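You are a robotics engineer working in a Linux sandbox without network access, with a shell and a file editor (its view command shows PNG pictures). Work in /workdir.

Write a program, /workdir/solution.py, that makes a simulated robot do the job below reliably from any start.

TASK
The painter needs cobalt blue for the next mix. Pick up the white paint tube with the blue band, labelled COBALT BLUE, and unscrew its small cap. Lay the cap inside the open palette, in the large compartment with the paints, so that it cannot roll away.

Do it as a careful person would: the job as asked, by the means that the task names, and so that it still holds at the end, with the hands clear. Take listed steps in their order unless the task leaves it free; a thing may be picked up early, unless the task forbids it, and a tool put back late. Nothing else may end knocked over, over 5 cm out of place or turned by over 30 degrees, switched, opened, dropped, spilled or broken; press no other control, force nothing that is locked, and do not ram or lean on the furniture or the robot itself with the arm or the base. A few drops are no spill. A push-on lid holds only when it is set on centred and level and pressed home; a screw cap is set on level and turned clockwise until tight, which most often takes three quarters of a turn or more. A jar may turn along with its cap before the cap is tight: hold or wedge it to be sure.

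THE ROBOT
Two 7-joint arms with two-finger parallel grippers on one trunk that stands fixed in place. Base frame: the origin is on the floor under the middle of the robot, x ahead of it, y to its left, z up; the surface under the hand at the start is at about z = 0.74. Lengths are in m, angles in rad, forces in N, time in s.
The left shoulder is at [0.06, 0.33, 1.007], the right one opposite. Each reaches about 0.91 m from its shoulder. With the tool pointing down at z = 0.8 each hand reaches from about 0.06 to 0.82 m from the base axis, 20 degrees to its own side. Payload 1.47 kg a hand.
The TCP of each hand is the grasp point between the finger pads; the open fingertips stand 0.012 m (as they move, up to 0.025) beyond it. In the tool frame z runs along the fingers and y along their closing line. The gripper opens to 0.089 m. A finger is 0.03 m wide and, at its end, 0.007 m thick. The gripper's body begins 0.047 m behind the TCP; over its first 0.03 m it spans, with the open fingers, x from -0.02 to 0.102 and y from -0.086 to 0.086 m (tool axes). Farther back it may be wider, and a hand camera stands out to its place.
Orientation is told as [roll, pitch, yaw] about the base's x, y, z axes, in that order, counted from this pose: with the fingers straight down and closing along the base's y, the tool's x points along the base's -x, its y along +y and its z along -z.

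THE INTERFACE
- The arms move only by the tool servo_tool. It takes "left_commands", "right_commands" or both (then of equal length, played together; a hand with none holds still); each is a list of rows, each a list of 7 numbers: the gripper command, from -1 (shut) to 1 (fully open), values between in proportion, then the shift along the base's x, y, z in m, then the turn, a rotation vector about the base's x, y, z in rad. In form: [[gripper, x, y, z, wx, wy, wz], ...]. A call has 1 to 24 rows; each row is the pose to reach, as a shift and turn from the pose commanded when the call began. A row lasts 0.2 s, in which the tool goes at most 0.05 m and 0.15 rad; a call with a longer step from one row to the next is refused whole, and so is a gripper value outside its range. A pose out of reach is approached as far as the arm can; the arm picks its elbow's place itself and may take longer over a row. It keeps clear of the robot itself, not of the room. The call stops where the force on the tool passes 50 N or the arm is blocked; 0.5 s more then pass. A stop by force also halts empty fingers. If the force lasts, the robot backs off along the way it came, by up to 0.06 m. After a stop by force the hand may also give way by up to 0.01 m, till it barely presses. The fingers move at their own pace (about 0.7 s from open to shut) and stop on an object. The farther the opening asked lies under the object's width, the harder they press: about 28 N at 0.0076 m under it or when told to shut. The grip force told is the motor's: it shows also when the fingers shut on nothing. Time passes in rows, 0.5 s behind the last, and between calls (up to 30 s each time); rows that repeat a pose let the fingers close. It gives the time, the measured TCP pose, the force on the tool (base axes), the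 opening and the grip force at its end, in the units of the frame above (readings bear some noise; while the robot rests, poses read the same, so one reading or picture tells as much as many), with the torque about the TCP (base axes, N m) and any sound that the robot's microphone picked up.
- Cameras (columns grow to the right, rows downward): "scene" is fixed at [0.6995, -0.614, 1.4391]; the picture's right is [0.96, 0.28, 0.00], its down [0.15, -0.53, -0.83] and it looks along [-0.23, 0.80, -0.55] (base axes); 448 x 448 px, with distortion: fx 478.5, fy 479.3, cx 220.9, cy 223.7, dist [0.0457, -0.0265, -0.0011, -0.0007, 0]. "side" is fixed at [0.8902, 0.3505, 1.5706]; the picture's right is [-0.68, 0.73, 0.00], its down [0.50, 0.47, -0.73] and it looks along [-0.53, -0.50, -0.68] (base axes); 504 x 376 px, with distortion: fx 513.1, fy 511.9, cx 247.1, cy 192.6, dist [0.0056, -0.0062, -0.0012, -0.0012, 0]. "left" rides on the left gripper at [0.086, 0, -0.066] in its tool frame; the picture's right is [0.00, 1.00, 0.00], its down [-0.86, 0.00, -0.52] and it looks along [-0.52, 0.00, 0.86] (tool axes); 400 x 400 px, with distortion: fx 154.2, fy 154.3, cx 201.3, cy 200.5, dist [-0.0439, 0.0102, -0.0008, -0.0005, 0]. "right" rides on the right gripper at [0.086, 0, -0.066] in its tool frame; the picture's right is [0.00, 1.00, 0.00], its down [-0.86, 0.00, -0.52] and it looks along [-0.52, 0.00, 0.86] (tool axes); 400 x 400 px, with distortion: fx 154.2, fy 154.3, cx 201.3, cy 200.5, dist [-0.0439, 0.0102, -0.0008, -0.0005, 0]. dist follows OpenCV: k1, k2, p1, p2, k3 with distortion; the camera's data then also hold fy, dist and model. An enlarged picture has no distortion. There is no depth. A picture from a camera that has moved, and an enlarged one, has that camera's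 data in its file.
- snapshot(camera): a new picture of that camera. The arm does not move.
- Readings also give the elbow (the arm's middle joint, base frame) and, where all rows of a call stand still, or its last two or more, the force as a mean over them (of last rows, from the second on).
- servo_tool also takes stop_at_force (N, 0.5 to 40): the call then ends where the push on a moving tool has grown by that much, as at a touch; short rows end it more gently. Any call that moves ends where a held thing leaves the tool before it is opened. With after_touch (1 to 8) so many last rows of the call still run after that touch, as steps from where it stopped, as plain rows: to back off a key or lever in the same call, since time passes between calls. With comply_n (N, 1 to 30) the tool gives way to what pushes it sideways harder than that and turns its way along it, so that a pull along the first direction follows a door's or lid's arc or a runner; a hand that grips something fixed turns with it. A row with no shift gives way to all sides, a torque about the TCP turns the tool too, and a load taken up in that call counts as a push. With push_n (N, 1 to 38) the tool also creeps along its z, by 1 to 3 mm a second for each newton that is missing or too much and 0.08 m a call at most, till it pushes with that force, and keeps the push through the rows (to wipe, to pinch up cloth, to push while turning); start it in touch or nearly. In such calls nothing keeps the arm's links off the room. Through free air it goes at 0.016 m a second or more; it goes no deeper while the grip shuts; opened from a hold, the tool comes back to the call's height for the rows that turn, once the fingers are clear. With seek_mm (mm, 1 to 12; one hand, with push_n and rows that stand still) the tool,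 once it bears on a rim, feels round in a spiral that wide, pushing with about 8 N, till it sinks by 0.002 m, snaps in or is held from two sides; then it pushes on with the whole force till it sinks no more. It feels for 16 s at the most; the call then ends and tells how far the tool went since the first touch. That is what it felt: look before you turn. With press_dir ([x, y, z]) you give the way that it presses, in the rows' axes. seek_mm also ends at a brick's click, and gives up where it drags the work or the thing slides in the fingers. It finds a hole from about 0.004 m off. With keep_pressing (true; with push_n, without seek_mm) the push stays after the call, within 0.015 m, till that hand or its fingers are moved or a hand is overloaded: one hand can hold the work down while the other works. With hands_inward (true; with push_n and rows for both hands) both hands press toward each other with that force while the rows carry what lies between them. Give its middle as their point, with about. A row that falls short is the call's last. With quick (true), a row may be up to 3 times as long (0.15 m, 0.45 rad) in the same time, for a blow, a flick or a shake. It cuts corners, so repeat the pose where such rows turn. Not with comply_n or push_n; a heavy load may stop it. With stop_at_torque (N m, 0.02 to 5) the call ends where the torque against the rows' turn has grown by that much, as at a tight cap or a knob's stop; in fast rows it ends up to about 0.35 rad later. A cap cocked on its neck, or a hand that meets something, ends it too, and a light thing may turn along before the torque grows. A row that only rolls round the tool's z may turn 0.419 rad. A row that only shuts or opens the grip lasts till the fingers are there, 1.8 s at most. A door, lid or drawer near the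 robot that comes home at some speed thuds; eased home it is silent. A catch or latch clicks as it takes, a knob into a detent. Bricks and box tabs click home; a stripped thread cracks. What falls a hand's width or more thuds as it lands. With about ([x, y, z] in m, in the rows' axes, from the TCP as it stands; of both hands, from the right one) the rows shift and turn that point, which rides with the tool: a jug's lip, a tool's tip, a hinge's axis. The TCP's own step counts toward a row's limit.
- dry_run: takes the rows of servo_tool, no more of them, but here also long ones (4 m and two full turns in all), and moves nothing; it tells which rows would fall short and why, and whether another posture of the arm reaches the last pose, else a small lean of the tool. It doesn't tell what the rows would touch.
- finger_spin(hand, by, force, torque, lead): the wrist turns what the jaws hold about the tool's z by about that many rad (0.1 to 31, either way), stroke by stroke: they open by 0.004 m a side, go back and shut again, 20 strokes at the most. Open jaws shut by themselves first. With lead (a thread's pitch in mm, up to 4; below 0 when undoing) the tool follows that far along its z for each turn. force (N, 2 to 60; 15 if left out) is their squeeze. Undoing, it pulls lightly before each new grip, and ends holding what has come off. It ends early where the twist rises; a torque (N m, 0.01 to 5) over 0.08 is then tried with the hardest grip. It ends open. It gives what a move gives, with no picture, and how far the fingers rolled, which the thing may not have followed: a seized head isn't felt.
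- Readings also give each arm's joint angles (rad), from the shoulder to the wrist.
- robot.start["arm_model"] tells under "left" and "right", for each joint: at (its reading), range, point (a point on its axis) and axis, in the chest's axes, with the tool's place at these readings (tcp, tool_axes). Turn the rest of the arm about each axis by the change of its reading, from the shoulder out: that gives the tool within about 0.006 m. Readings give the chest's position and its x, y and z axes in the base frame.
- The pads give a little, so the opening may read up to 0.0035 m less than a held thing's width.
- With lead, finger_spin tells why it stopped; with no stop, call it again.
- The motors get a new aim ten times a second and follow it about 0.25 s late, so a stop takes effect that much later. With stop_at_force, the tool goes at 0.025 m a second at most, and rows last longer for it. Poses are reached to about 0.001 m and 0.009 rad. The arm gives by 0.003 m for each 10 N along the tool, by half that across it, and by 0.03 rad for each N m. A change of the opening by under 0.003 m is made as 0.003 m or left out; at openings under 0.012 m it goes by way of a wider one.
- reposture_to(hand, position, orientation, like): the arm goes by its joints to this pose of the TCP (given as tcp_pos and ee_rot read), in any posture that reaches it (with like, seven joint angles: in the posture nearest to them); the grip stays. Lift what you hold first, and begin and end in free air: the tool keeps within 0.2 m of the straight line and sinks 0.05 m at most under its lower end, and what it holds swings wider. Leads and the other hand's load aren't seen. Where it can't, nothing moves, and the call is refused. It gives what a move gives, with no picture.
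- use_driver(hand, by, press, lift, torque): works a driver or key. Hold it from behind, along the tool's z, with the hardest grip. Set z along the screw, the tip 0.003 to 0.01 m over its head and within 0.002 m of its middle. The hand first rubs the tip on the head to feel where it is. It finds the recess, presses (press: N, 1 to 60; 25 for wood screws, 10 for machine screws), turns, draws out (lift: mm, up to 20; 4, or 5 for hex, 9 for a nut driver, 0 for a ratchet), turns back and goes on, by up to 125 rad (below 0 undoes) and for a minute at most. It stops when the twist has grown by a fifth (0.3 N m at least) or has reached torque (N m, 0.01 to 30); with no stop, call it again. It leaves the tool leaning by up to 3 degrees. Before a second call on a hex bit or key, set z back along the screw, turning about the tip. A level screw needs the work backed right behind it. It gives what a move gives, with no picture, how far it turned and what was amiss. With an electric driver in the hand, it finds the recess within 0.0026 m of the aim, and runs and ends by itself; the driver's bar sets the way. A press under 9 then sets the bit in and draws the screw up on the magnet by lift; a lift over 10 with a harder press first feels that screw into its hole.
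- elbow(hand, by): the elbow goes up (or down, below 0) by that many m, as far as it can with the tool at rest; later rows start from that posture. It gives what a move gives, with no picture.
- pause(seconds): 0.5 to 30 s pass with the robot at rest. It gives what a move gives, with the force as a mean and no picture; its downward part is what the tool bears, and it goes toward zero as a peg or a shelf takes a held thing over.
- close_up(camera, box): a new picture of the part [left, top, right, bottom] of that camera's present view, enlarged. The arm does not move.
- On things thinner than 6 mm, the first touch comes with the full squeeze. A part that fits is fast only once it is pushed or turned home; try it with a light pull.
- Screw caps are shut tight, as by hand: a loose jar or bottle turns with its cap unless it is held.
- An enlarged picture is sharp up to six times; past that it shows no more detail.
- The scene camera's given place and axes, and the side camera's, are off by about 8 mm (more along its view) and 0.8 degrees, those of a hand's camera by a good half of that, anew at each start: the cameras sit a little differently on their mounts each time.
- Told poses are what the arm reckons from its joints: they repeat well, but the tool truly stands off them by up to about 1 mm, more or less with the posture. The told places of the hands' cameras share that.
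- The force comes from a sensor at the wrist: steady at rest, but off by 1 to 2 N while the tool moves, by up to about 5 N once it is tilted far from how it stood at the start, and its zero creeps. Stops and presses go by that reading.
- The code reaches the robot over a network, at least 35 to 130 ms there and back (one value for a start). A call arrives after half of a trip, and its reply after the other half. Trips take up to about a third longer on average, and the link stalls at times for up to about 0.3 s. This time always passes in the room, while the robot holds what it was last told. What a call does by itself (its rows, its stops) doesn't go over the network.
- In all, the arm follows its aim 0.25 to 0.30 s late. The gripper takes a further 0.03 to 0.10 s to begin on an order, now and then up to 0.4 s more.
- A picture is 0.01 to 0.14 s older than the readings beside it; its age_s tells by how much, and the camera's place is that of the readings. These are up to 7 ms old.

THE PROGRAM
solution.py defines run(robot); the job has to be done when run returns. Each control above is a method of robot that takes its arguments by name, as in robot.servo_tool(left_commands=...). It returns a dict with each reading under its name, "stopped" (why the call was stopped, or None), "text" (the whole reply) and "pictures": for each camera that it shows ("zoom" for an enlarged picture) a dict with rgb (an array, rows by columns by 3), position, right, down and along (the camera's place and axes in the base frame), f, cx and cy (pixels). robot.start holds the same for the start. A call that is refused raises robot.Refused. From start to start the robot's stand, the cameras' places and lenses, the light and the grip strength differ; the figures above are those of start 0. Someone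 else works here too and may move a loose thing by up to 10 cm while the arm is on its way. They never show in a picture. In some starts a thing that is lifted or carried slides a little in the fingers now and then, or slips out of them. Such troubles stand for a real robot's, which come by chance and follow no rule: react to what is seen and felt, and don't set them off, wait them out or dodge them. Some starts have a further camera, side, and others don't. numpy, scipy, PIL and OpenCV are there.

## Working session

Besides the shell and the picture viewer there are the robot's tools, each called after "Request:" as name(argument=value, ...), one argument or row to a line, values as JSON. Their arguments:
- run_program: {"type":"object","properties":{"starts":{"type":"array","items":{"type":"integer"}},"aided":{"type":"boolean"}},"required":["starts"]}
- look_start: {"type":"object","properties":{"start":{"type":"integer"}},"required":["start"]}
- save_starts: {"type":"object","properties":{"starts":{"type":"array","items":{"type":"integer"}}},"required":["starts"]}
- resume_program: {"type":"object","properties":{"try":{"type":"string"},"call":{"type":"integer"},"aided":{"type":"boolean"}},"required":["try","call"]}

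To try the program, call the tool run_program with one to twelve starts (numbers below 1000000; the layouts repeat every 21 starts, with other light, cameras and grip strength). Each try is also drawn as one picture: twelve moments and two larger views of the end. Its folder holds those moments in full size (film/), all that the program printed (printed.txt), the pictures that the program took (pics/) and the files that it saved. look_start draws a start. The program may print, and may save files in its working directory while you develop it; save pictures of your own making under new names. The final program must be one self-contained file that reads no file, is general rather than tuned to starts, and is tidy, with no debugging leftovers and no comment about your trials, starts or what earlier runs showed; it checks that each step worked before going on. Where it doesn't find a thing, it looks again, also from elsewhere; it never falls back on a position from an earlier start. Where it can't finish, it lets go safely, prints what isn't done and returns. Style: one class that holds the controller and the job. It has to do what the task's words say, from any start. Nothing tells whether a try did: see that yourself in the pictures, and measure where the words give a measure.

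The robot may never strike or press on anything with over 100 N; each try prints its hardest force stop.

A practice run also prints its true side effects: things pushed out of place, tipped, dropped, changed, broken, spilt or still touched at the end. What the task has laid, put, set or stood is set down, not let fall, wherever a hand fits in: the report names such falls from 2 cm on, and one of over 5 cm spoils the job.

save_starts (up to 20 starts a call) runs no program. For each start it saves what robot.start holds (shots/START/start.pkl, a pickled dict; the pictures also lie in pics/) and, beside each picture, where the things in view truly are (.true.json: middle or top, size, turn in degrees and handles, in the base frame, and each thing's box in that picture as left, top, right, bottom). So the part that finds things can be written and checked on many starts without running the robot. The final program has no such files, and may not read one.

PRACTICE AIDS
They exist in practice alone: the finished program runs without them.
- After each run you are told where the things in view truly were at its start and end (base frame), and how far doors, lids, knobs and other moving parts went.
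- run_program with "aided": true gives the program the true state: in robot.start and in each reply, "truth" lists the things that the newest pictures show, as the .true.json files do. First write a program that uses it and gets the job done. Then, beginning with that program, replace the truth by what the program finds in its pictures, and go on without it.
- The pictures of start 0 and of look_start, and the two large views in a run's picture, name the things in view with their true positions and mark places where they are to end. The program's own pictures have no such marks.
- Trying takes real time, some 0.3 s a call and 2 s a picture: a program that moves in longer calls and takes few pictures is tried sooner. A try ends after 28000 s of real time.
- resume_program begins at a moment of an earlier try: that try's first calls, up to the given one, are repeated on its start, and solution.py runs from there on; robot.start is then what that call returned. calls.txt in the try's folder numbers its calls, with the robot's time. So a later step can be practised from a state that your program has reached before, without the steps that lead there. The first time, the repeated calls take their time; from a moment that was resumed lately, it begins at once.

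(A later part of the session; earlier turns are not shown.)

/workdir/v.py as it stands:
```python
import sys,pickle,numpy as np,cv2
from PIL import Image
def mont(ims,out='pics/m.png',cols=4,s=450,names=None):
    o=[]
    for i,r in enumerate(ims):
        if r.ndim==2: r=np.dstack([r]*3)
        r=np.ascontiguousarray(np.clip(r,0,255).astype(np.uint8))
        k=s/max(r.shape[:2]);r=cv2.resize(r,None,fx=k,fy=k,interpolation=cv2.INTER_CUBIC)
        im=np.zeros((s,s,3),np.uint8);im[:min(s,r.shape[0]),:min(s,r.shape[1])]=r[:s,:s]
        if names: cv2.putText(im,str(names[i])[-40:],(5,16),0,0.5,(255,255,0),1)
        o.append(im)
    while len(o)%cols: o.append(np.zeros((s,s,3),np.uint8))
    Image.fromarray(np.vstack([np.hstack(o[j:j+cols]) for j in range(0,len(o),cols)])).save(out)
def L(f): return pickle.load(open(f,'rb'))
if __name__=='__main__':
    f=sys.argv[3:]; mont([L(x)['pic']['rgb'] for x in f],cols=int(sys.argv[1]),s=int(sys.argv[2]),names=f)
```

```bash
cd /workdir; for i in 9 10 11 12 13 14 15 16; do echo "--- $i"; grep -hE "Done|Not done|left the tool|thud|SPIN -|LOOSEN" runs/013_start$i/printed.txt | cut -c1-250; done; echo; sed -n '/twist_cap_off/,$p' runs/013_start9/printed.txt | cut -c1-200
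```

```text
--- 9
64.2 LOOSEN left True [0.4391, 0.0407, 0.8682] j7 0.52 F [-0.8, -0.1, 1.1] Tz 0.02 w 0.0173 27.6  tube [ 1.   1.  72.3] -180.0 41  cap [ 0.9 -0.6 17.7] -130.0 41  
116.2 SPIN -11.519 left  [0.4404, 0.0464, 0.8764] j7 2.66 F [-0.2, 0.4, -0.1] Tz 0.01 w 0.0177 27.8  tube [ 0.8  1.2 80.2] -180.0 39  cap [-0.5 -0.  16.2] 178.0 41 it has come off its thread and is still held 
Not done: laying the cap in the palette (the cap could not be brought to the palette).
--- 10
41.1 move right False [0.4351, 0.0011, 0.8454] j7 1.559 F [-0.9, -0.1, 0.3] Tz 0.00 w 0.014 0.1   cap [ 47.5 -15.9  77.4] 162.0 82 stopped in row 8 (right hand): the held thing left the tool; the commanded pose is now the measured one thud, thud
82.9 LOOSEN left True [0.4338, 0.0427, 0.8695] j7 0.51 F [-0.1, 0.2, 1.2] Tz 0.01 w 0.0175 28.6  tube [ 0.6  1.5 73.9] -179.0 41  cap [-0.1  1.3 18.5] -131.0 41  
134.5 SPIN -11.519 left  [0.4339, 0.0485, 0.878] j7 2.641 F [-0.6, 0.2, 1.1] Tz 0.00 w 0.0172 28.0  tube [-1.2  1.1 82. ] -179.0 40  cap [-0.9 -0.2 17.4] 177.0 40 it has come off its thread and is still held 
154.5 move left False [0.4495, 0.0814, 0.9451] j7 1.206 F [-0.6, 0.3, 1.2] Tz -0.01 w 0.0 22.5  stopped in row 15 (left hand): the held thing left the tool; the commanded pose is now the measured one thud
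Not done: laying the cap in the palette (the cap could not be brought to the palette).
--- 11
40.3 move right False [0.4382, 0.0042, 0.8383] j7 1.346 F [0.1, -1.2, -0.6] Tz -0.00 w 0.0141 0.0   cap [42.1 -4.5 70.9] 169.0 82 stopped in row 7 (right hand): the held thing left the tool; the commanded pose is now the measured one thud
73.6 move right False [0.4401, 0.0003, 0.8453] j7 1.234 F [0.2, -0.4, -0.2] Tz 0.00 w 0.0141 0.1  stopped in row 8 (right hand): the held thing left the tool; the commanded pose is now the measured one thud, thud
Not done: unscrewing and laying the cap in the palette (the cap did not come off).
--- 12
63.0 LOOSEN left True [0.438, 0.0418, 0.8684] j7 0.513 F [0.3, 0.7, 0.0] Tz -0.00 w 0.0172 25.6  tube [-0.5  0.2 74.6] 180.0 40  cap [-0.4  0.2 19.3] -131.0 41  
111.8 SPIN -11.519 left  [0.4376, 0.0482, 0.8776] j7 2.67 F [0.1, 0.1, -0.1] Tz -0.01 w 0.0172 25.9  tube [ 0.1 -0.8 82.9] 180.0 40  cap [ 0.5  0.1 16.2] 178.0 40 it has come off its thread and is still held 
Done: the cap is unscrewed and lies in the palette's large compartment.
--- 13
62.9 LOOSEN left True [0.4366, 0.0407, 0.8667] j7 0.497 F [0.2, 0.0, 0.1] Tz 0.02 w 0.0176 28.0  tube [-1.5  2.1 73.9] 179.0 42  cap [-0.4  0.9 18.7] -132.0 41  
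114.8 SPIN -11.519 left  [0.4347, 0.0457, 0.8744] j7 2.627 F [0.2, -0.2, 0.2] Tz 0.01 w 0.0173 27.6  tube [-1.3  2.1 80.4] 179.0 39  cap [-1.4 -0.7 15.6] 177.0 40 it has come off its thread and is still held 
Done: the cap is unscrewed and lies in the palette's large compartment.
--- 14
63.3 LOOSEN left True [0.4404, 0.0407, 0.8674] j7 0.489 F [1.0, -0.1, 0.3] Tz 0.03 w 0.0177 27.7  tube [-1.   0.8 73. ] -180.0 42  cap [-0.2 -0.2 17.8] -130.0 42  
99.0 SPIN -8.552 left  [0.4415, 0.0459, 0.8733] j7 2.773 F [0.6, 0.0, -0.1] Tz 0.01 w 0.0171 28.3  tube [ 1.6  0.3 78.8] 180.0 41  cap [ 1.5  0.1 16.4] 5.0 41 it has come off its thread and is still held 
Done: the cap is unscrewed and lies in the palette's large compartment.
--- 15
64.6 LOOSEN left True [0.44, 0.0415, 0.8683] j7 0.482 F [0.1, 0.7, 0.2] Tz 0.00 w 0.0172 27.0  tube [-0.5  0.2 74.3] -179.0 41  cap [-0.8 -0.7 19. ] -129.0 40  
102.6 SPIN -8.552 left  [0.439, 0.0466, 0.8759] j7 2.808 F [-0.2, 0.0, -0.2] Tz -0.01 w 0.0176 27.0  tube [ 0.4  0.3 82. ] -179.0 40  cap [ 0.1  0.1 18.1] 6.0 41 it has come off its thread and is still held 
Done: the cap is unscrewed and lies in the palette's large compartment.
--- 16
61.4 LOOSEN left True [0.4346, 0.0406, 0.8685] j7 0.511 F [0.9, -1.4, 0.4] Tz 0.01 w 0.0177 28.1  tube [ 1.3  0.6 73.9] -179.0 41  cap [ 1.4 -0.5 17.9] -130.0 41  
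110.3 SPIN -11.519 left  [0.4355, 0.0473, 0.8769] j7 2.63 F [0.1, -0.8, -0.6] Tz -0.01 w 0.0177 27.9  tube [-0.4  2.6 81.9] -180.0 39  cap [-0.5  1.1 18.7] 178.0 42 it has come off its thread and is still held 
Done: the cap is unscrewed and lies in the palette's large compartment.

118.0 == twist_cap_off True
119.2 move left True [0.4394, 0.0855, 0.9225] j7 2.766 F [-0.3, 0.2, -0.1] Tz 0.01 w 0.0177 27.8   cap [-0.5 -0.1 16.3] 178.0 41  
120.8 move left True [0.4397, 0.2353, 0.9226] j7 2.573 F [-0.2, 0.2, -0.2] Tz 0.01 w 0.0177 27.7   cap [-0.2  0.2 16.3] 178.0 41  
123.0 move right True [0.4803, 0.0295, 0.7968] j7 2.36 F [0.3, -0.3, -0.8] Tz 0.01 w 0.0269 9.7  tube [28.6  0.1 19.7] -179.0 78  
126.1 move right False [0.4793, 0.0318, 0.767] j7 2.37 F [0.4, 0.4, 0.3] Tz -0.02 w 0.0269 9.7  tube [28.9  0.2 17.9] -179.0 83 stopped in row 12 (right hand): the force on the tool changed by as much
127.3 grip right [0.058] [0.4793, 0.0318, 0.767] j7 2.37 F [0.1, 0.2, 0.2] Tz -0.01 w 0.058 0.1  tube [28.9  0.2 18.9] -179.0 82  
129.2 move right True [0.479, 0.0311, 0.87] j7 2.337 F [0.4, 0.1, 0.3] Tz -0.01 w 0.058 0.0   
129.2 == open_tube None
131.9 move right True [0.3602, -0.28, 1.0498] j7 1.791 F [0.1, 0.4, 0.2] Tz 0.00 w 0.058 0.0   
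131.9 == free_spot [ 0.8321 -0.1105  0.9017]
139.4 move left True [0.5212, -0.127, 0.9701] j7 0.632 F [-0.2, 0.5, 0.1] Tz -0.00 w 0.0177 27.9   cap [-1.6  0.1 16.1] -30.0 35  
142.0 move left True [0.7193, -0.1118, 0.97] j7 0.194 F [0.0, -0.4, 0.1] Tz -0.01 w 0.0177 28.0   cap [-0.8 -0.2 16.5] -30.0 35  
142.0 LOOK 15_lay_cap_left {'paint tube': [0.479, 0.003, 0.748], 'tube cap': [0.726, -0.116, 0.956]}
143.7 move left False [0.7802, -0.1057, 0.9683] j7 0.054 F [0.1, 0.3, -0.3] Tz -0.01 w 0.0177 27.8   cap [-1.1  0.4 15.5] -30.0 35  
143.7 == lay_cap None
144.5 move right True [0.3599, -0.2798, 1.0508] j7 1.792 F [0.2, 0.6, -0.1] Tz 0.01 w 0.058 0.0   
144.5 == free_spot [ 0.8321 -0.1105  0.9017]
147.2 move left True [0.5205, -0.1271, 0.9703] j7 0.567 F [0.3, -0.1, 0.1] Tz -0.01 w 0.0173 27.9   cap [-0.8  0.2 14.4] -30.0 35  
150.0 move left True [0.7197, -0.1121, 0.9689] j7 0.129 F [0.0, 0.1, -0.1] Tz -0.02 w 0.0173 28.0   cap [-0.8  0.3 14. ] -30.0 35  
150.0 LOOK 16_lay_cap_left {'paint tube': [0.479, 0.003, 0.748], 'tube cap': [0.726, -0.116, 0.957]}
151.5 move left False [0.7788, -0.1059, 0.9702] j7 0.047 F [0.2, 0.2, -0.3] Tz -0.02 w 0.0173 28.0   cap [-0.9  0.5 14.2] -30.0 35  
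151.5 == lay_cap None
152.3 move right True [0.3599, -0.28, 1.0505] j7 1.791 F [0.1, 0.2, 0.0] Tz 0.01 w 0.058 0.1   
152.3 == free_spot [ 0.8321 -0.1105  0.9017]
155.0 move left True [0.5201, -0.1272, 0.9695] j7 0.578 F [0.4, 0.2, 0.2] Tz -0.02 w 0.0173 28.1   cap [-1.4  0.  11.8] -30.0 35  
157.8 move left True [0.72, -0.112, 0.969] j7 0.108 F [-0.4, -0.2, -0.4] Tz -0.01 w 0.0173 28.1   cap [-0.9  0.1 11.5] -30.0 35  
157.8 LOOK 17_lay_cap_left {'paint tube': [0.479, 0.003, 0.748], 'tube cap': [0.725, -0.115, 0.959]}
159.3 move left False [0.7786, -0.1064, 0.9695] j7 0.031 F [-0.2, 0.3, -0.1] Tz 0.00 w 0.0173 27.8   cap [-1.2  0.1 10.7] -30.0 35  
159.3 == lay_cap None
160.1 move right True [0.3598, -0.28, 1.0495] j7 1.791 F [0.2, 0.1, 0.1] Tz -0.01 w 0.058 0.1   
160.1 == free_spot [ 0.8321 -0.1105  0.9017]
162.9 move left True [0.5203, -0.127, 0.97] j7 0.576 F [0.1, 0.3, -0.1] Tz -0.00 w 0.0173 28.1   cap [-1.2  0.3 11.4] -30.0 36  
165.8 move left True [0.7204, -0.1117, 0.9702] j7 0.131 F [0.2, 0.1, 0.2] Tz -0.01 w 0.0173 28.0   cap [-1.2  0.6 11.6] -30.0 35  
165.8 LOOK 18_lay_cap_left {'paint tube': [0.479, 0.003, 0.748], 'tube cap': [0.725, -0.115, 0.96]}
167.4 move left False [0.7787, -0.1063, 0.9693] j7 0.035 F [0.1, 0.0, -0.2] Tz -0.02 w 0.0173 27.6   cap [-1.7  0.2 11.4] -30.0 35  
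167.4 == lay_cap None
168.2 move right True [0.3598, -0.28, 1.0496] j7 1.791 F [0.3, -0.3, 0.1] Tz 0.00 w 0.058 0.1   
168.2 == free_spot [ 0.8321 -0.1105  0.9017]
170.8 move left True [0.5214, -0.1262, 0.9696] j7 0.553 F [0.2, 0.3, 0.1] Tz -0.01 w 0.0173 27.4   cap [-1.1  0.2 11. ] -29.0 35  
173.5 move left True [0.7184, -0.113, 0.9707] j7 0.106 F [-0.5, -0.2, 0.0] Tz -0.00 w 0.0173 27.1   cap [-1.1  0.2 11.1] -30.0 36  
173.5 LOOK 19_lay_cap_left {'paint tube': [0.479, 0.003, 0.748], 'tube cap': [0.723, -0.116, 0.96]}
175.0 move left False [0.7791, -0.1057, 0.9682] j7 0.037 F [-0.1, 0.4, -0.7] Tz -0.00 w 0.0173 28.0   cap [-1.   0.5 11.7] -30.0 35  
175.0 == lay_cap None
175.8 move right True [0.36, -0.2801, 1.0491] j7 1.791 F [0.1, 0.2, 0.1] Tz 0.00 w 0.058 0.0   
175.8 == free_spot [ 0.8321 -0.1105  0.9017]
178.6 move left True [0.5209, -0.1274, 0.9694] j7 0.555 F [0.3, 0.1, -0.2] Tz -0.00 w 0.0173 28.2   cap [-1.3 -0.2 11.8] -30.0 35  
181.2 move left True [0.7197, -0.1118, 0.9697] j7 0.103 F [0.0, -0.4, -0.3] Tz -0.01 w 0.0173 28.2   cap [-1.   0.1 12.3] -30.0 35  
181.2 LOOK 20_lay_cap_left {'paint tube': [0.479, 0.003, 0.748], 'tube cap': [0.725, -0.115, 0.959]}
183.0 move left False [0.7789, -0.106, 0.9695] j7 0.042 F [0.0, -0.2, -0.1] Tz 0.00 w 0.0173 28.2   cap [-1.2  0.  12. ] -29.0 35  
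183.0 == lay_cap None
183.8 move right True [0.3601, -0.2802, 1.0504] j7 1.791 F [0.3, 0.4, 0.3] Tz 0.01 w 0.058 0.0   
183.8 == free_spot [ 0.8321 -0.1105  0.9017]
186.5 move left True [0.5202, -0.127, 0.9698] j7 0.56 F [0.0, 0.2, -0.5] Tz -0.01 w 0.0173 27.7   cap [-1.   0.3 11.3] -30.0 35  
189.4 move left True [0.7209, -0.1112, 0.9687] j7 0.119 F [0.2, 0.1, -0.5] Tz -0.01 w 0.0173 27.4   cap [-0.8 -0.1 11.3] -30.0 36  
189.4 LOOK 21_lay_cap_left {'paint tube': [0.479, 0.003, 0.748], 'tube cap': [0.726, -0.114, 0.959]}
191.1 move left False [0.779, -0.1058, 0.969] j7 0.04 F [-0.3, 0.0, -0.4] Tz -0.01 w 0.0173 28.4   cap [-0.8  0.3 11.6] -30.0 35  
191.1 == lay_cap None
Not done: laying the cap in the palette (the cap could not be brought to the palette).
194.2 move left True [0.4093, 0.0308, 0.9673] j7 -0.871 F [-0.3, 0.2, -0.2] Tz 0.01 w 0.0173 28.5   cap [-1.1  0.3 11.3] -90.0 0  
196.6 move left True [0.4101, 0.0306, 0.797] j7 -0.806 F [-0.4, -0.1, 0.0] Tz 0.01 w 0.0173 27.7  tube [ 27.4 -69.2  48.7] -179.0 82  cap [-1.3  0.1 12. ] -90.0 0  
199.8 move left False [0.4102, 0.0313, 0.7654] j7 -0.785 F [-0.6, 0.3, -0.6] Tz -0.00 w 0.0173 28.0  tube [ 28.  -69.   17.1] -179.0 82  cap [-0.6  0.2 11.4] -90.0 0 stopped in row 12 (left hand): the
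201.0 grip left [0.04] [0.4103, 0.0312, 0.7654] j7 -0.785 F [-0.5, 0.4, -0.5] Tz -0.00 w 0.0405 0.1  tube [ 27.9 -68.9  17.1] -179.0 82  cap [-0.7  3.3 19.4] -90.0 0  
202.8 move left True [0.4094, 0.0314, 0.8695] j7 -0.843 F [0.2, 0.3, -0.5] Tz 0.00 w 0.0405 0.1   
205.2 move left True [0.4208, 0.3201, 1.0807] j7 -1.477 F [-0.2, 0.5, -0.8] Tz -0.00 w 0.0405 0.1   
206.1 move right True [0.3601, -0.2802, 1.0502] j7 1.791 F [0.3, 0.3, -0.1] Tz 0.00 w 0.058 0.2   
                                                                                                                                                                                                        
```

```bash
cd /workdir; sed -n '/twist_cap_off/,$p' runs/013_start10/printed.txt | sed 's/ F \[[^]]*\] Tz [-0-9.]*//' | cut -c1-150 | head -60; echo ......;  sed -n '/straddle_tube True/,$p' runs/013_start11/printed.txt | sed 's/ Tz [-0-9.]*//' | cut -c1-200 | head -60
```

```text
136.5 == twist_cap_off True
137.9 move left True [0.4333, 0.0878, 0.9239] j7 2.745 w 0.0172 28.0   cap [-0.5 -0.6 17.5] 177.0 40  
140.1 move left True [0.4334, 0.2376, 0.9238] j7 2.55 w 0.0172 28.0   cap [-0.4 -0.5 17.3] 177.0 40  
142.3 move right True [0.4428, -0.0105, 0.7974] j7 2.857 w 0.0276 10.1  tube [26.   0.4 19.4] 162.0 81  
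145.5 move right False [0.4415, -0.0093, 0.7675] j7 2.915 w 0.0276 10.2  tube [26.2  0.1 19.4] 162.0 82 stopped in row 12 (right hand): the force on t
146.5 grip right [0.058] [0.4415, -0.0093, 0.7675] j7 2.915 w 0.0576 0.0  tube [26.2  0.1 19.4] 162.0 82  
148.3 move right True [0.4407, -0.0103, 0.8705] j7 2.758 w 0.0576 0.1   
148.3 == open_tube None
150.7 move right True [0.3601, -0.2793, 1.0494] j7 1.885 w 0.0576 0.1   
150.7 == free_spot [ 0.7778 -0.055   0.8987]
154.5 move left False [0.4495, 0.0814, 0.9451] j7 1.206 w 0.0 22.5  stopped in row 15 (left hand): the held thing left the tool; the commanded pose is
154.5 == lay_cap None
155.3 move right True [0.3597, -0.2797, 1.0494] j7 1.887 w 0.0576 0.1   
157.3 grip left [0.04] [0.4492, 0.0825, 0.9454] j7 1.206 w 0.04 0.1   
158.3 move left True [0.4485, 0.0824, 0.978] j7 1.307 w 0.04 0.1   
162.0 move left True [0.6661, -0.0176, 1.0485] j7 0.058 w 0.04 0.0   
162.0 LOOK 20_cap_in_palette_left {}
164.1 move left True [0.6265, -0.0858, 1.0792] j7 0.286 w 0.04 0.1   
164.1 LOOK 21_cap_in_palette_left {}
164.1 == cap_in_palette False
167.9 move left True [0.4203, 0.319, 1.0802] j7 -0.422 w 0.04 0.1   
170.1 move right True [0.4203, 0.0201, 0.9801] j7 2.651 w 0.0576 0.1   
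170.1 LOOK 22_search_table_right {}
170.1 == loose_cap_in [ 0.7255 -0.0505  0.749 ]
171.1 move left True [0.4199, 0.3202, 1.0801] j7 -0.424 w 0.04 0.2   
172.1 grip right [0.04] [0.4202, 0.0195, 0.9802] j7 2.648 w 0.0396 0.0   
181.4 move right False [0.6748, -0.0532, 0.9187] j7 -2.131 w 0.0408 0.0   
182.4 move right False [0.6744, -0.0526, 0.9198] j7 -2.138 w 0.0364 0.1  stopped in row 1 (right hand): the force on the tool changed by as much as wa
182.4 LOOK 23_pick_cap_right {}
182.4 == loose_cap_in None
184.7 move right True [0.634, -0.0567, 1.0311] j7 -2.187 w 0.0396 0.0   
184.7 == pick_cap None
185.5 move left True [0.4198, 0.32, 1.08] j7 -0.426 w 0.04 0.0   
186.3 grip right [0.04] [0.6339, -0.0562, 1.031] j7 -2.187 w 0.0396 0.1   
191.5 move right True [0.6661, -0.017, 1.0487] j7 0.737 w 0.0396 0.1   
191.5 LOOK 24_cap_in_palette_right {}
192.9 move right True [0.6257, -0.0867, 1.0788] j7 0.595 w 0.0396 0.1   
192.9 LOOK 25_cap_in_palette_right {'paint tube': [0.433, -0.034, 0.748]}
192.9 == cap_in_palette False
193.8 move left True [0.4198, 0.32, 1.08] j7 -0.426 w 0.04 0.0   
197.7 move right True [0.4205, 0.0201, 0.9795] j7 2.697 w 0.0396 0.1   
197.7 LOOK 26_search_table_right {}
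197.7 == loose_cap_in [ 0.7255 -0.052   0.749 ]
198.6 move left True [0.4202, 0.32, 1.08] j7 -0.426 w 0.04 0.0   
199.4 grip right [0.04] [0.4204, 0.0202, 0.9796] j7 2.693 w 0.0396 0.1   
208.6 move right False [0.6658, -0.0486, 0.9153] j7 -2.129 w 0.0412 2.9   
209.6 move right False [0.6661, -0.0474, 0.9171] j7 -2.133 w 0.0364 0.1  stopped in row 1 (right hand): the force on the tool changed by as much as wa
209.6 LOOK 27_pick_cap_right {}
209.6 == loose_cap_in None
211.7 move right True [0.6253, -0.0515, 1.0282] j7 -2.161 w 0.0404 0.1   
211.7 == pick_cap None
212.5 move left True [0.4198, 0.3202, 1.0802] j7 -0.426 w 0.04 0.0   
213.4 grip right [0.04] [0.6255, -0.0516, 1.0279] j7 -2.161 w 0.0404 0.0   
218.6 move right True [0.6654, -0.017, 1.0484] j7 0.798 w 0.0404 0.0   
218.6 LOOK 28_cap_in_palette_right {}
220.0 move right True [0.6261, -0.0873, 1.0792] j7 0.717 w 0.0404 0.1   
220.0 LOOK 29_cap_in_palette_right {'paint tube': [0.433, -0.034, 0.748]}
220.0 == cap_in_palette False
220.9 move left True [0.4199, 0.32, 1.0801] j7 -0.426 w 0.04 0.1   
224.7 move right True [0.4203, 0.0201, 0.9801] j7 2.714 w 0.0404 0.1   
......
35.1 == straddle_tube True
37.3 grip right [0.034 0.014] [0.4294, 0.0295, 0.767] j7 2.457 F [-0.2, -0.5, 1.0] w 0.0259 28.1  tube [25.5 -0.7 18.9] -180.0 82  cap [-29.5  -0.5  11.1] -180.0 82  
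38.6 move right True [0.4298, 0.0301, 0.8108] j7 2.433 F [0.2, -0.1, -0.8] w 0.0259 27.6  tube [25.2 -0.3 18.7] -180.0 82  cap [-29.9  -0.1  11.9] -180.0 82  
40.3 move right False [0.4382, 0.0042, 0.8383] j7 1.346 F [0.1, -1.2, -0.6] w 0.0141 0.0   cap [42.1 -4.5 70.9] 169.0 82 stopped in row 7 (right hand): the held thing left the tool; the commanded pose
40.3 == pick_tube False
40.3 == open_tube None
41.5 grip right [0.058] [0.4385, 0.0044, 0.8381] j7 1.34 F [0.0, -0.6, -0.4] w 0.0581 0.0   cap [42.3 -4.3 70.5] 169.0 82  
42.5 move right True [0.438, 0.0045, 0.87] j7 1.417 F [-0.1, -0.3, -0.2] w 0.0581 0.0   
44.7 move right True [0.42, 0.0199, 0.9805] j7 2.562 F [-0.2, 0.4, 0.4] w 0.0581 0.0   
44.7 LOOK 10_search_table_right {'paint tube': [0.433, -0.045, 0.748], 'tube cap': [0.443, 0.008, 0.756]}
44.7   fit tube_in 0.68 [ 0.4363 -0.0231  0.7517  1.3811]
46.4 move right True [0.4363, -0.0219, 0.87] j7 2.543 F [0.2, 0.3, 0.1] w 0.0581 0.0   
46.4 LOOK 11_calibrate_right {'paint tube': [0.433, -0.045, 0.748], 'tube cap': [0.443, 0.008, 0.756]}
46.4   fit calibrate 0.83 [-0.001   0.0004  0.0002]
46.4 LOOK 12_straddle_tube_right {'paint tube': [0.433, -0.045, 0.748], 'tube cap': [0.443, 0.008, 0.756]}
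46.4   fit tube_in 0.67 [ 0.4362 -0.0203  0.7517  1.3748]
49.9 move right True [0.4371, -0.0198, 0.8097] j7 2.602 F [0.1, 0.1, 0.4] w 0.0581 0.0  tube [25.8 -1.  61.6] 169.0 82  cap [-28.2  -0.7  53.8] 169.0 82  
49.9 LOOK 13_straddle_tube_right {'paint tube': [0.433, -0.045, 0.748], 'tube cap': [0.443, 0.008, 0.756]}
49.9   fit tube_in 0.62 [ 0.4364 -0.0201  0.7517  1.3745]
52.5 move right True [0.4357, -0.0191, 0.7672] j7 2.693 F [-0.1, 0.3, 0.5] w 0.0581 0.1  tube [25.9 -2.4 19.3] 169.0 82  cap [-28.   -1.7  11.2] 169.0 82  
52.5 LOOK 14_straddle_tube_right {'paint tube': [0.433, -0.045, 0.748], 'tube cap': [0.443, 0.008, 0.756]}
52.5   fit tube_in 0.48 [ 0.4367 -0.0198  0.7517  1.3615]
52.5 == straddle_tube True
54.8 grip right [0.034 0.014] [0.4357, -0.0191, 0.7675] j7 2.693 F [0.1, -0.1, 1.2] w 0.0259 27.9  tube [26.3 -0.4 19.6] 170.0 82  cap [-28.6   0.5  11.4] 170.0 82  
56.0 move right True [0.4358, -0.0191, 0.8101] j7 2.634 F [-0.2, 0.0, -0.5] w 0.0289 2.2  tube [26.3 -0.3 19.2] 170.0 82  cap [-28.6   0.6  12. ] 170.0 82  
56.0 == pick_tube False
56.0 == open_tube None
57.2 grip right [0.058] [0.436, -0.0189, 0.8088] j7 2.635 F [-0.1, 0.1, 0.1] w 0.0581 0.2  tube [38.4 18.1 60.7] 178.0 82  cap [-16.1  26.1  52.6] 178.0 82  
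58.6 move right True [0.4363, -0.0192, 0.8708] j7 2.562 F [-0.2, 0.0, 0.0] w 0.0581 0.1   
59.8 move right True [0.4204, 0.0196, 0.9797] j7 2.56 F [0.2, 0.2, 0.1] w 0.0581 0.0   
59.8 LOOK 15_search_table_right {'paint tube': [0.412, -0.053, 0.748], 'tube cap': [0.414, 0.002, 0.756]}
59.8   fit tube_in 0.71 [ 0.4122 -0.0287  0.7517  1.5116]
61.4 move right True [0.4113, -0.0268, 0.8709] j7 2.407 F [-0.3, 0.2, 0.5] w 0.0581 0.0   
61.4 LOOK 16_calibrate_right {'paint tube': [0.412, -0.053, 0.748], 'tube cap': [0.414, 0.002, 0.756]}
61.4   fit calibrate 0.82 [ 0.0003 -0.0004 -0.0006]
61.4 LOOK 17_straddle_tube_right {'paint tube': [0.412, -0.053, 0.748], 'tube cap': [0.414, 0.002, 0.756]}
61.4   fit tube_in 0.68 [ 0.4117 -0.0275  0.7517  1.5229]
64.8 move right True [0.4116, -0.0267, 0.8089] j7 2.473 F [0.1, 0.1, 0.3] w 0.0581 0.0  tube [26.4 -1.7 60.8] 178.0 82  cap [-28.6  -1.3  53. ] 178.0 82  
64.8 LOOK 18_straddle_tube_right {'paint tube': [0.412, -0.053, 0.748], 'tube cap': [0.414, 0.002, 0.756]}
64.8   fit tube_in 0.62 [ 0.4118 -0.0272  0.7517  1.5212]
67.3 move right True [0.4123, -0.0263, 0.7671] j7 2.55 F [0.0, 0.2, 0.3] w 0.0581 0.1  tube [26.6 -0.9 19.2] 178.0 82  cap [-28.4  -0.4  11. ] 178.0 82  
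67.3 LOOK 19_straddle_tube_right {'paint tube': [0.412, -0.053, 0.748], 'tube cap': [0.414, 0.002, 0.756]}
67.3   fit tube_in 0.45 [ 0.4122 -0.0271  0.7517  1.5082]
67.3 == straddle_tube True
69.9 grip right [0.034 0.014] [0.4123, -0.0263, 0.7674] j7 2.55 F [-0.2, -0.1, 0.9] w 0.0259 28.0  tube [26.7  0.1 19.5] 178.0 82  cap [-28.4  -0.4  11.3] 178.0 82  
71.1 move right True [0.4118, -0.0264, 0.8102] j7 2.478 F [0.2, 0.5, -0.7] w 0.0259 27.9  tube [26.6 -0.4 19.3] 178.0 82  cap [-28.5   0.1  12.1] 178.0 82  
73.6 move right False [0.4401, 0.0003, 0.8453] j7 1.234 F [0.2, -0.4, -0.2] w 0.0141 0.1  stopped in row 8 (right hand): the held thing left the tool; the commanded pose is now the measured one thud, 
73.6 == pick_tube False
73.6 == open_tube None
74.8 grip right [0.058] [0.4399, 0.0003, 0.8452] j7 1.236 F [0.0, -0.5, -0.2] w 0.0585 0.1   
75.8 move right True [0.4396, 0.0003, 0.87] j7 1.269 F [0.3, -0.3, -0.5] w 0.0585 0.1   
78.0 move right True [0.4206, 0.0196, 0.9802] j7 2.649 F [-0.1, 0.6, 0.2] w 0.0585 0.1   
78.0 LOOK 20_search_table_right {'paint tube': [0.421, -0.042, 0.756], 'tube cap': [0.405, 0.011, 0.752]}
78.0   fit tube_in 0.39 [ 0.4101 -0.0168  0.7517  1.7032]
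79.6 move right True [0.4099, -0.015, 0.8705] j7 2.346 F [0.0, 0.3, -0.2] w 0.0585 0.1   
79.6 LOOK 21_calibrate_right {'paint tube': [0.421, -0.042, 0.756], 'tube cap': [0.405, 0.011, 0.752]}
79.6   fit calibrate 0.8 [ 0.0003 -0.0005 -0.0006]
79.6 LOOK 22_straddle_tube_right {'paint tube': [0.421, -0.042, 0.756], 'tube cap': [0.405, 0.011, 0.752]}
79.6   fit tube_in 0.35 [ 0.4101 -0.0153  0.7517  1.7176]
83.0 move right True [0.4094, -0.0147, 0.8084] j7 2.471 F [-0.1, 0.2, 0.3] w 0.0585 0.0  tube [28.8 -7.8 52.3] 38.0 94  cap [-25.9   0.7  56.5] 38.0 94  
```

```bash
cd /workdir; A=runs/013_start10; B=runs/013_start11; grep LOOK $A/printed.txt | grep "tube cap" | tail -3; ls $A/film; python3 v.py 3 600 $A/22_*.pkl $A/20_*.pkl $A/21_*.pkl $B/20_*.pkl $B/22_*.pkl $B/23_*.pkl; cp pics/m.png pics/m1.png; sed -n '/LOOK 23/,$p' $B/printed.txt | grep -E "fit tube_in|LOOK" | cut -c1-120 | head
```

```text
69.5 LOOK 17_straddle_cap_left {'paint tube': [0.436, -0.006, 0.814], 'tube cap': [0.435, 0.03, 0.856]}
75.8 LOOK 18_straddle_cap_left {'paint tube': [0.436, -0.006, 0.814], 'tube cap': [0.435, 0.03, 0.856]}
77.6 LOOK 19_straddle_cap_left {'paint tube': [0.436, -0.006, 0.814], 'tube cap': [0.435, 0.03, 0.856]}
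00_0s.png
01_23s.png
02_41s.png
03_54s.png
04_73s.png
05_135s.png
06_162s.png
07_192s.png
08_231s.png
09_263s.png
10_314s.png
11_352s.png
83.0 LOOK 23_straddle_tube_right {'paint tube': [0.421, -0.042, 0.756], 'tube cap': [0.405, 0.011, 0.752]}
83.0   fit tube_in 0.33 [ 0.4101 -0.0151  0.7517  1.7606]
86.8 LOOK 24_search_table_right {'paint tube': [0.421, -0.042, 0.756], 'tube cap': [0.405, 0.011, 0.752]}
86.8   fit tube_in 0.39 [ 0.41   -0.0161  0.7517  1.6986]
88.3 LOOK 25_calibrate_right {'paint tube': [0.421, -0.042, 0.756], 'tube cap': [0.405, 0.011, 0.752]}
88.3 LOOK 26_straddle_tube_right {'paint tube': [0.421, -0.042, 0.756], 'tube cap': [0.405, 0.011, 0.752]}
88.3   fit tube_in 0.34 [ 0.4103 -0.0154  0.7517  1.7206]
91.8 LOOK 27_straddle_tube_right {'paint tube': [0.421, -0.042, 0.756], 'tube cap': [0.405, 0.011, 0.752]}
91.8   fit tube_in 0.32 [ 0.4097 -0.0151  0.7517  1.7536]
95.6 LOOK 28_search_table_right {'paint tube': [0.421, -0.042, 0.756], 'tube cap': [0.405, 0.011, 0.752]}
```

View /workdir/pics/m1.png

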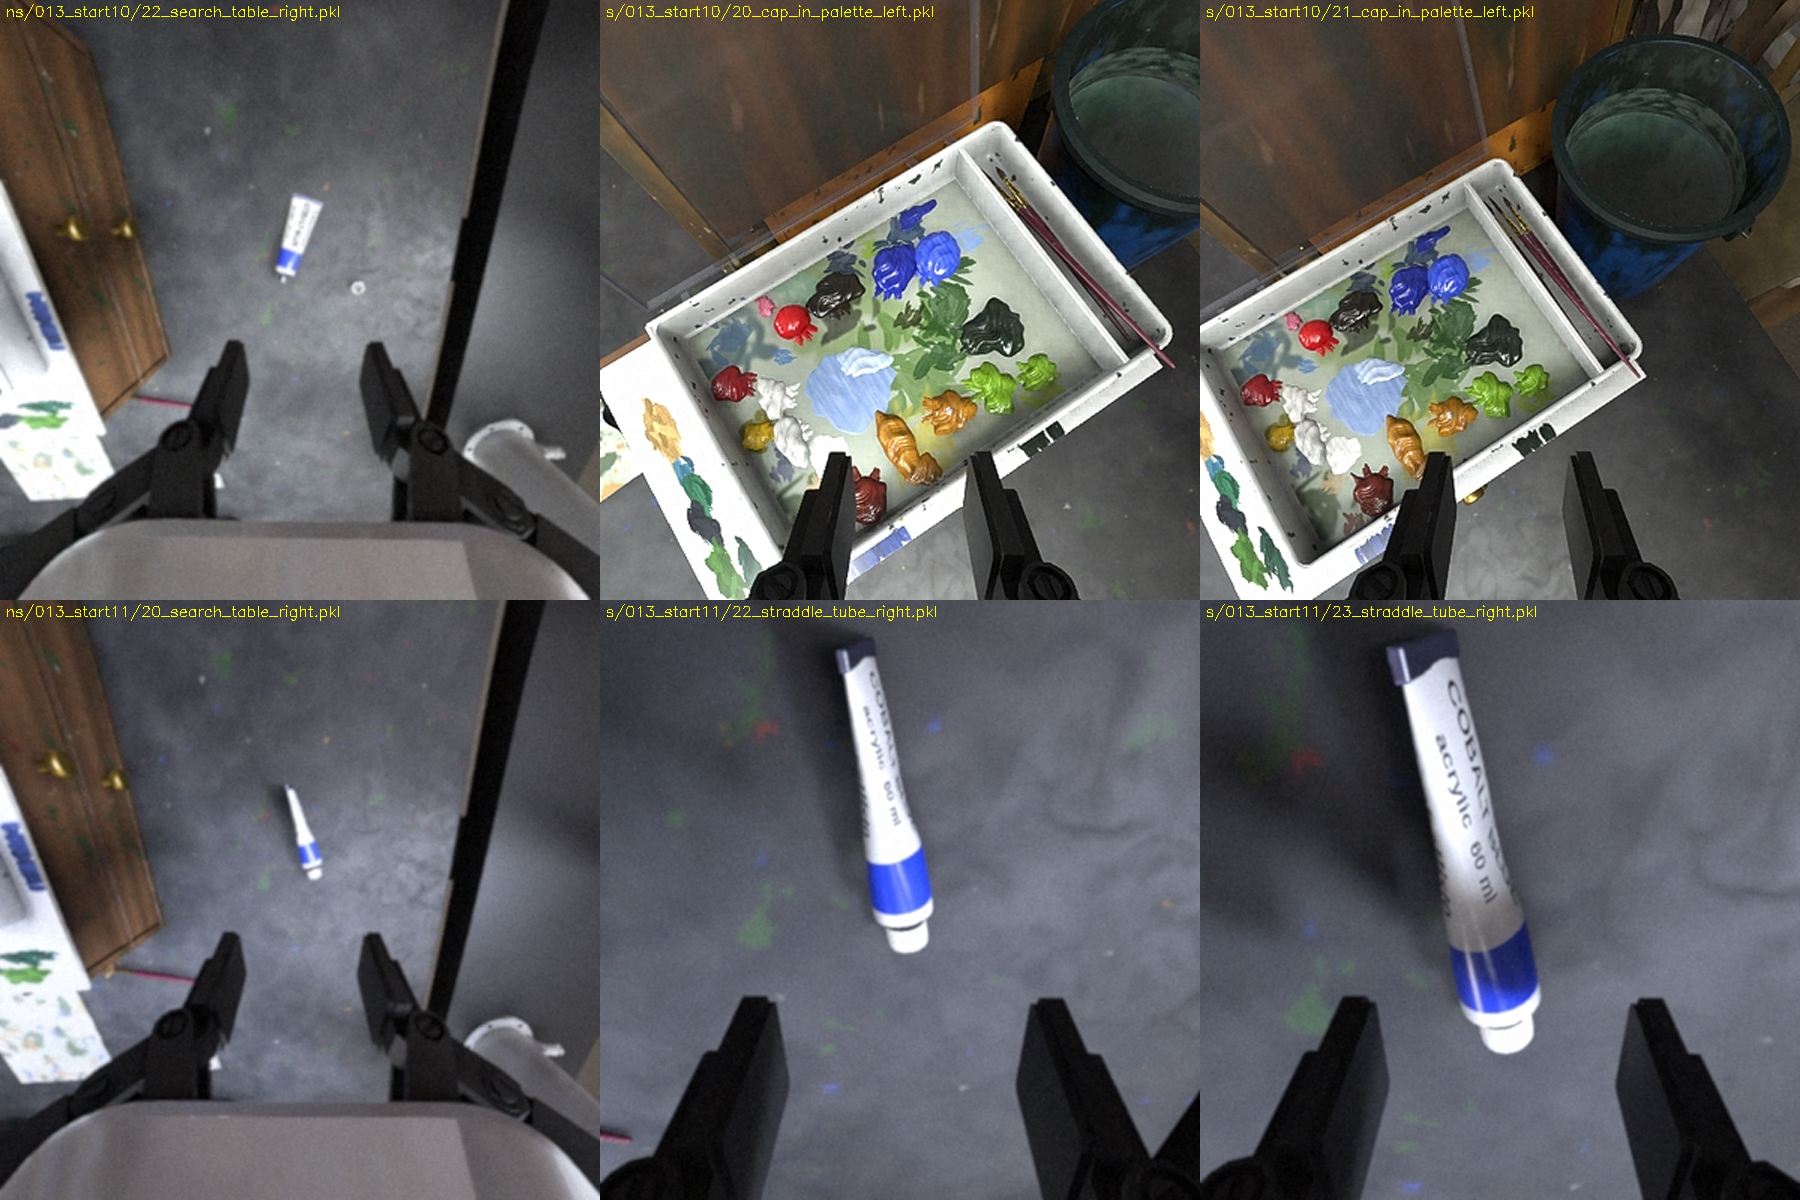

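View /workdir/runs/013_start10/film.png

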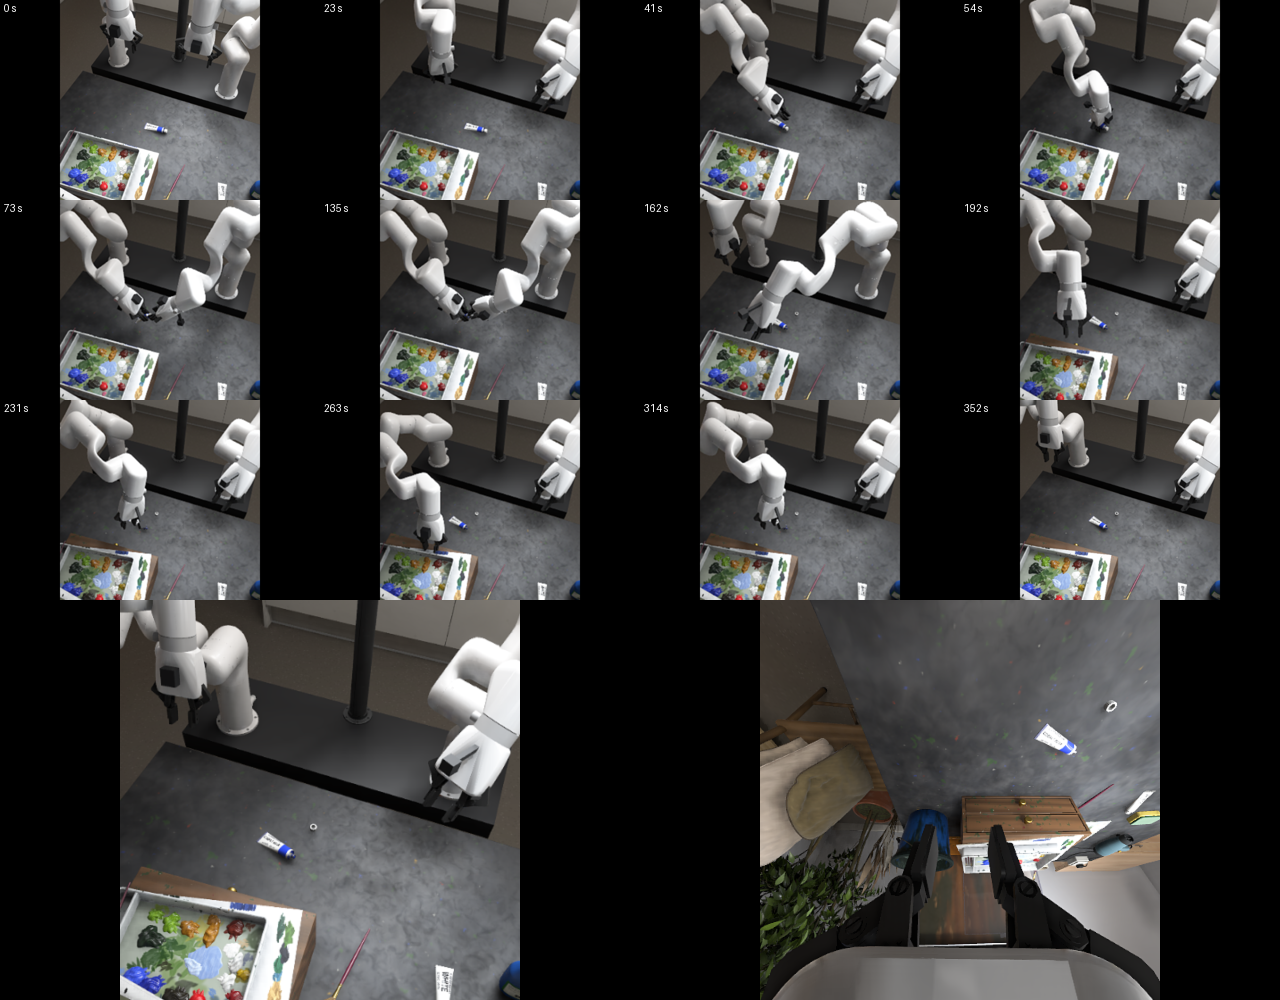

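```bash
cd /workdir; python3 - <<'E'
from v import *
d=L('shots/0/start.pkl'); m=d['arm_model']
for h in ('left','right'):
    print(h,{k:v for k,v in m[h].items() if k!='joints'})
    for j in m[h].get('joints',[]): print(j)
E
sed -n 55,62p runs/013_start9/calls.txt | cut -c1-300; grep -n "rises\|fell\|fall" runs/013_start9/printed.txt | head -3
```

```text
left {'at': [0.94265, -0.50126, -0.31259, 1.98357, -0.14975, 1.63799, -2.48727], 'range': [[-3.05433, 3.05433], [-2.02458, 2.05949], [-3.05433, 3.05433], [-0.05236, 3.15905], [-3.05433, 3.05433], [-1.65806, 3.10669], [-3.05433, 3.05433]], 'point': [[0.06, 0.33, 0.0], [0.06, 0.33, 0.0], [-0.0227, 0.4439, 0.257], [0.0161, 0.418, 0.281], [0.2897, 0.2216, 0.3804], [0.2897, 0.2216, 0.3804], [0.35, 0.1754, 0.2834]], 'axis': [[0.0, 0.0, -1.0], [0.8091, 0.5877, 0.0], [0.2824, -0.3888, -0.877], [0.6114, 0.7774, -0.1478], [-0.7904, 0.6089, -0.067], [0.6102, 0.7922, 0.0011], [-0.0006, -0.001, 1.0]], 'slides': [False, False, False, False, False, False, False], 'tcp': [0.3501, 0.1755, 0.1336], 'tool_axes': [[-1.0, 0.002, -0.0006], [0.002, 1.0, 0.001], [0.0006, 0.001, -1.0]]}
right {'at': [1.16571, -0.49847, -0.44384, 1.83172, -0.21066, 1.76226, -2.41257], 'range': [[-3.05433, 3.05433], [-2.02458, 2.05949], [-3.05433, 3.05433], [-0.05236, 3.15905], [-3.05433, 3.05433], [-1.65806, 3.10669], [-3.05433, 3.05433]], 'point': [[0.06, -0.33, 0.0], [0.06, -0.33, 0.0], [0.0048, -0.4587, 0.2573], [0.0419, -0.4294, 0.28], [0.2927, -0.227, 0.4197], [0.2927, -0.227, 0.4197], [0.3493, -0.1763, 0.3227]], 'axis': [[0.0, 0.0, 1.0], [-0.9191, 0.3941, 0.0], [-0.1884, -0.4394, 0.8783], [-0.6814, 0.7026, 0.2053], [0.7319, 0.6542, 0.1906], [-0.6664, 0.7456, 0.0001], [0.0001, 0.0002, -1.0]], 'slides': [False, False, False, False, False, False, False],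 'tcp': [0.3494, -0.1763, 0.1729], 'tool_axes': [[-1.0, -0.0003, -0.0001], [-0.0003, 1.0, 0.0002], [0.0001, 0.0002, -1.0]]}
55 143.7 s servo_tool
56 144.5 s servo_tool
57 147.2 s servo_tool
58 150.0 s servo_tool
59 150.1 s snapshot
60 151.5 s servo_tool
61 152.3 s servo_tool
62 155.0 s servo_tool
```

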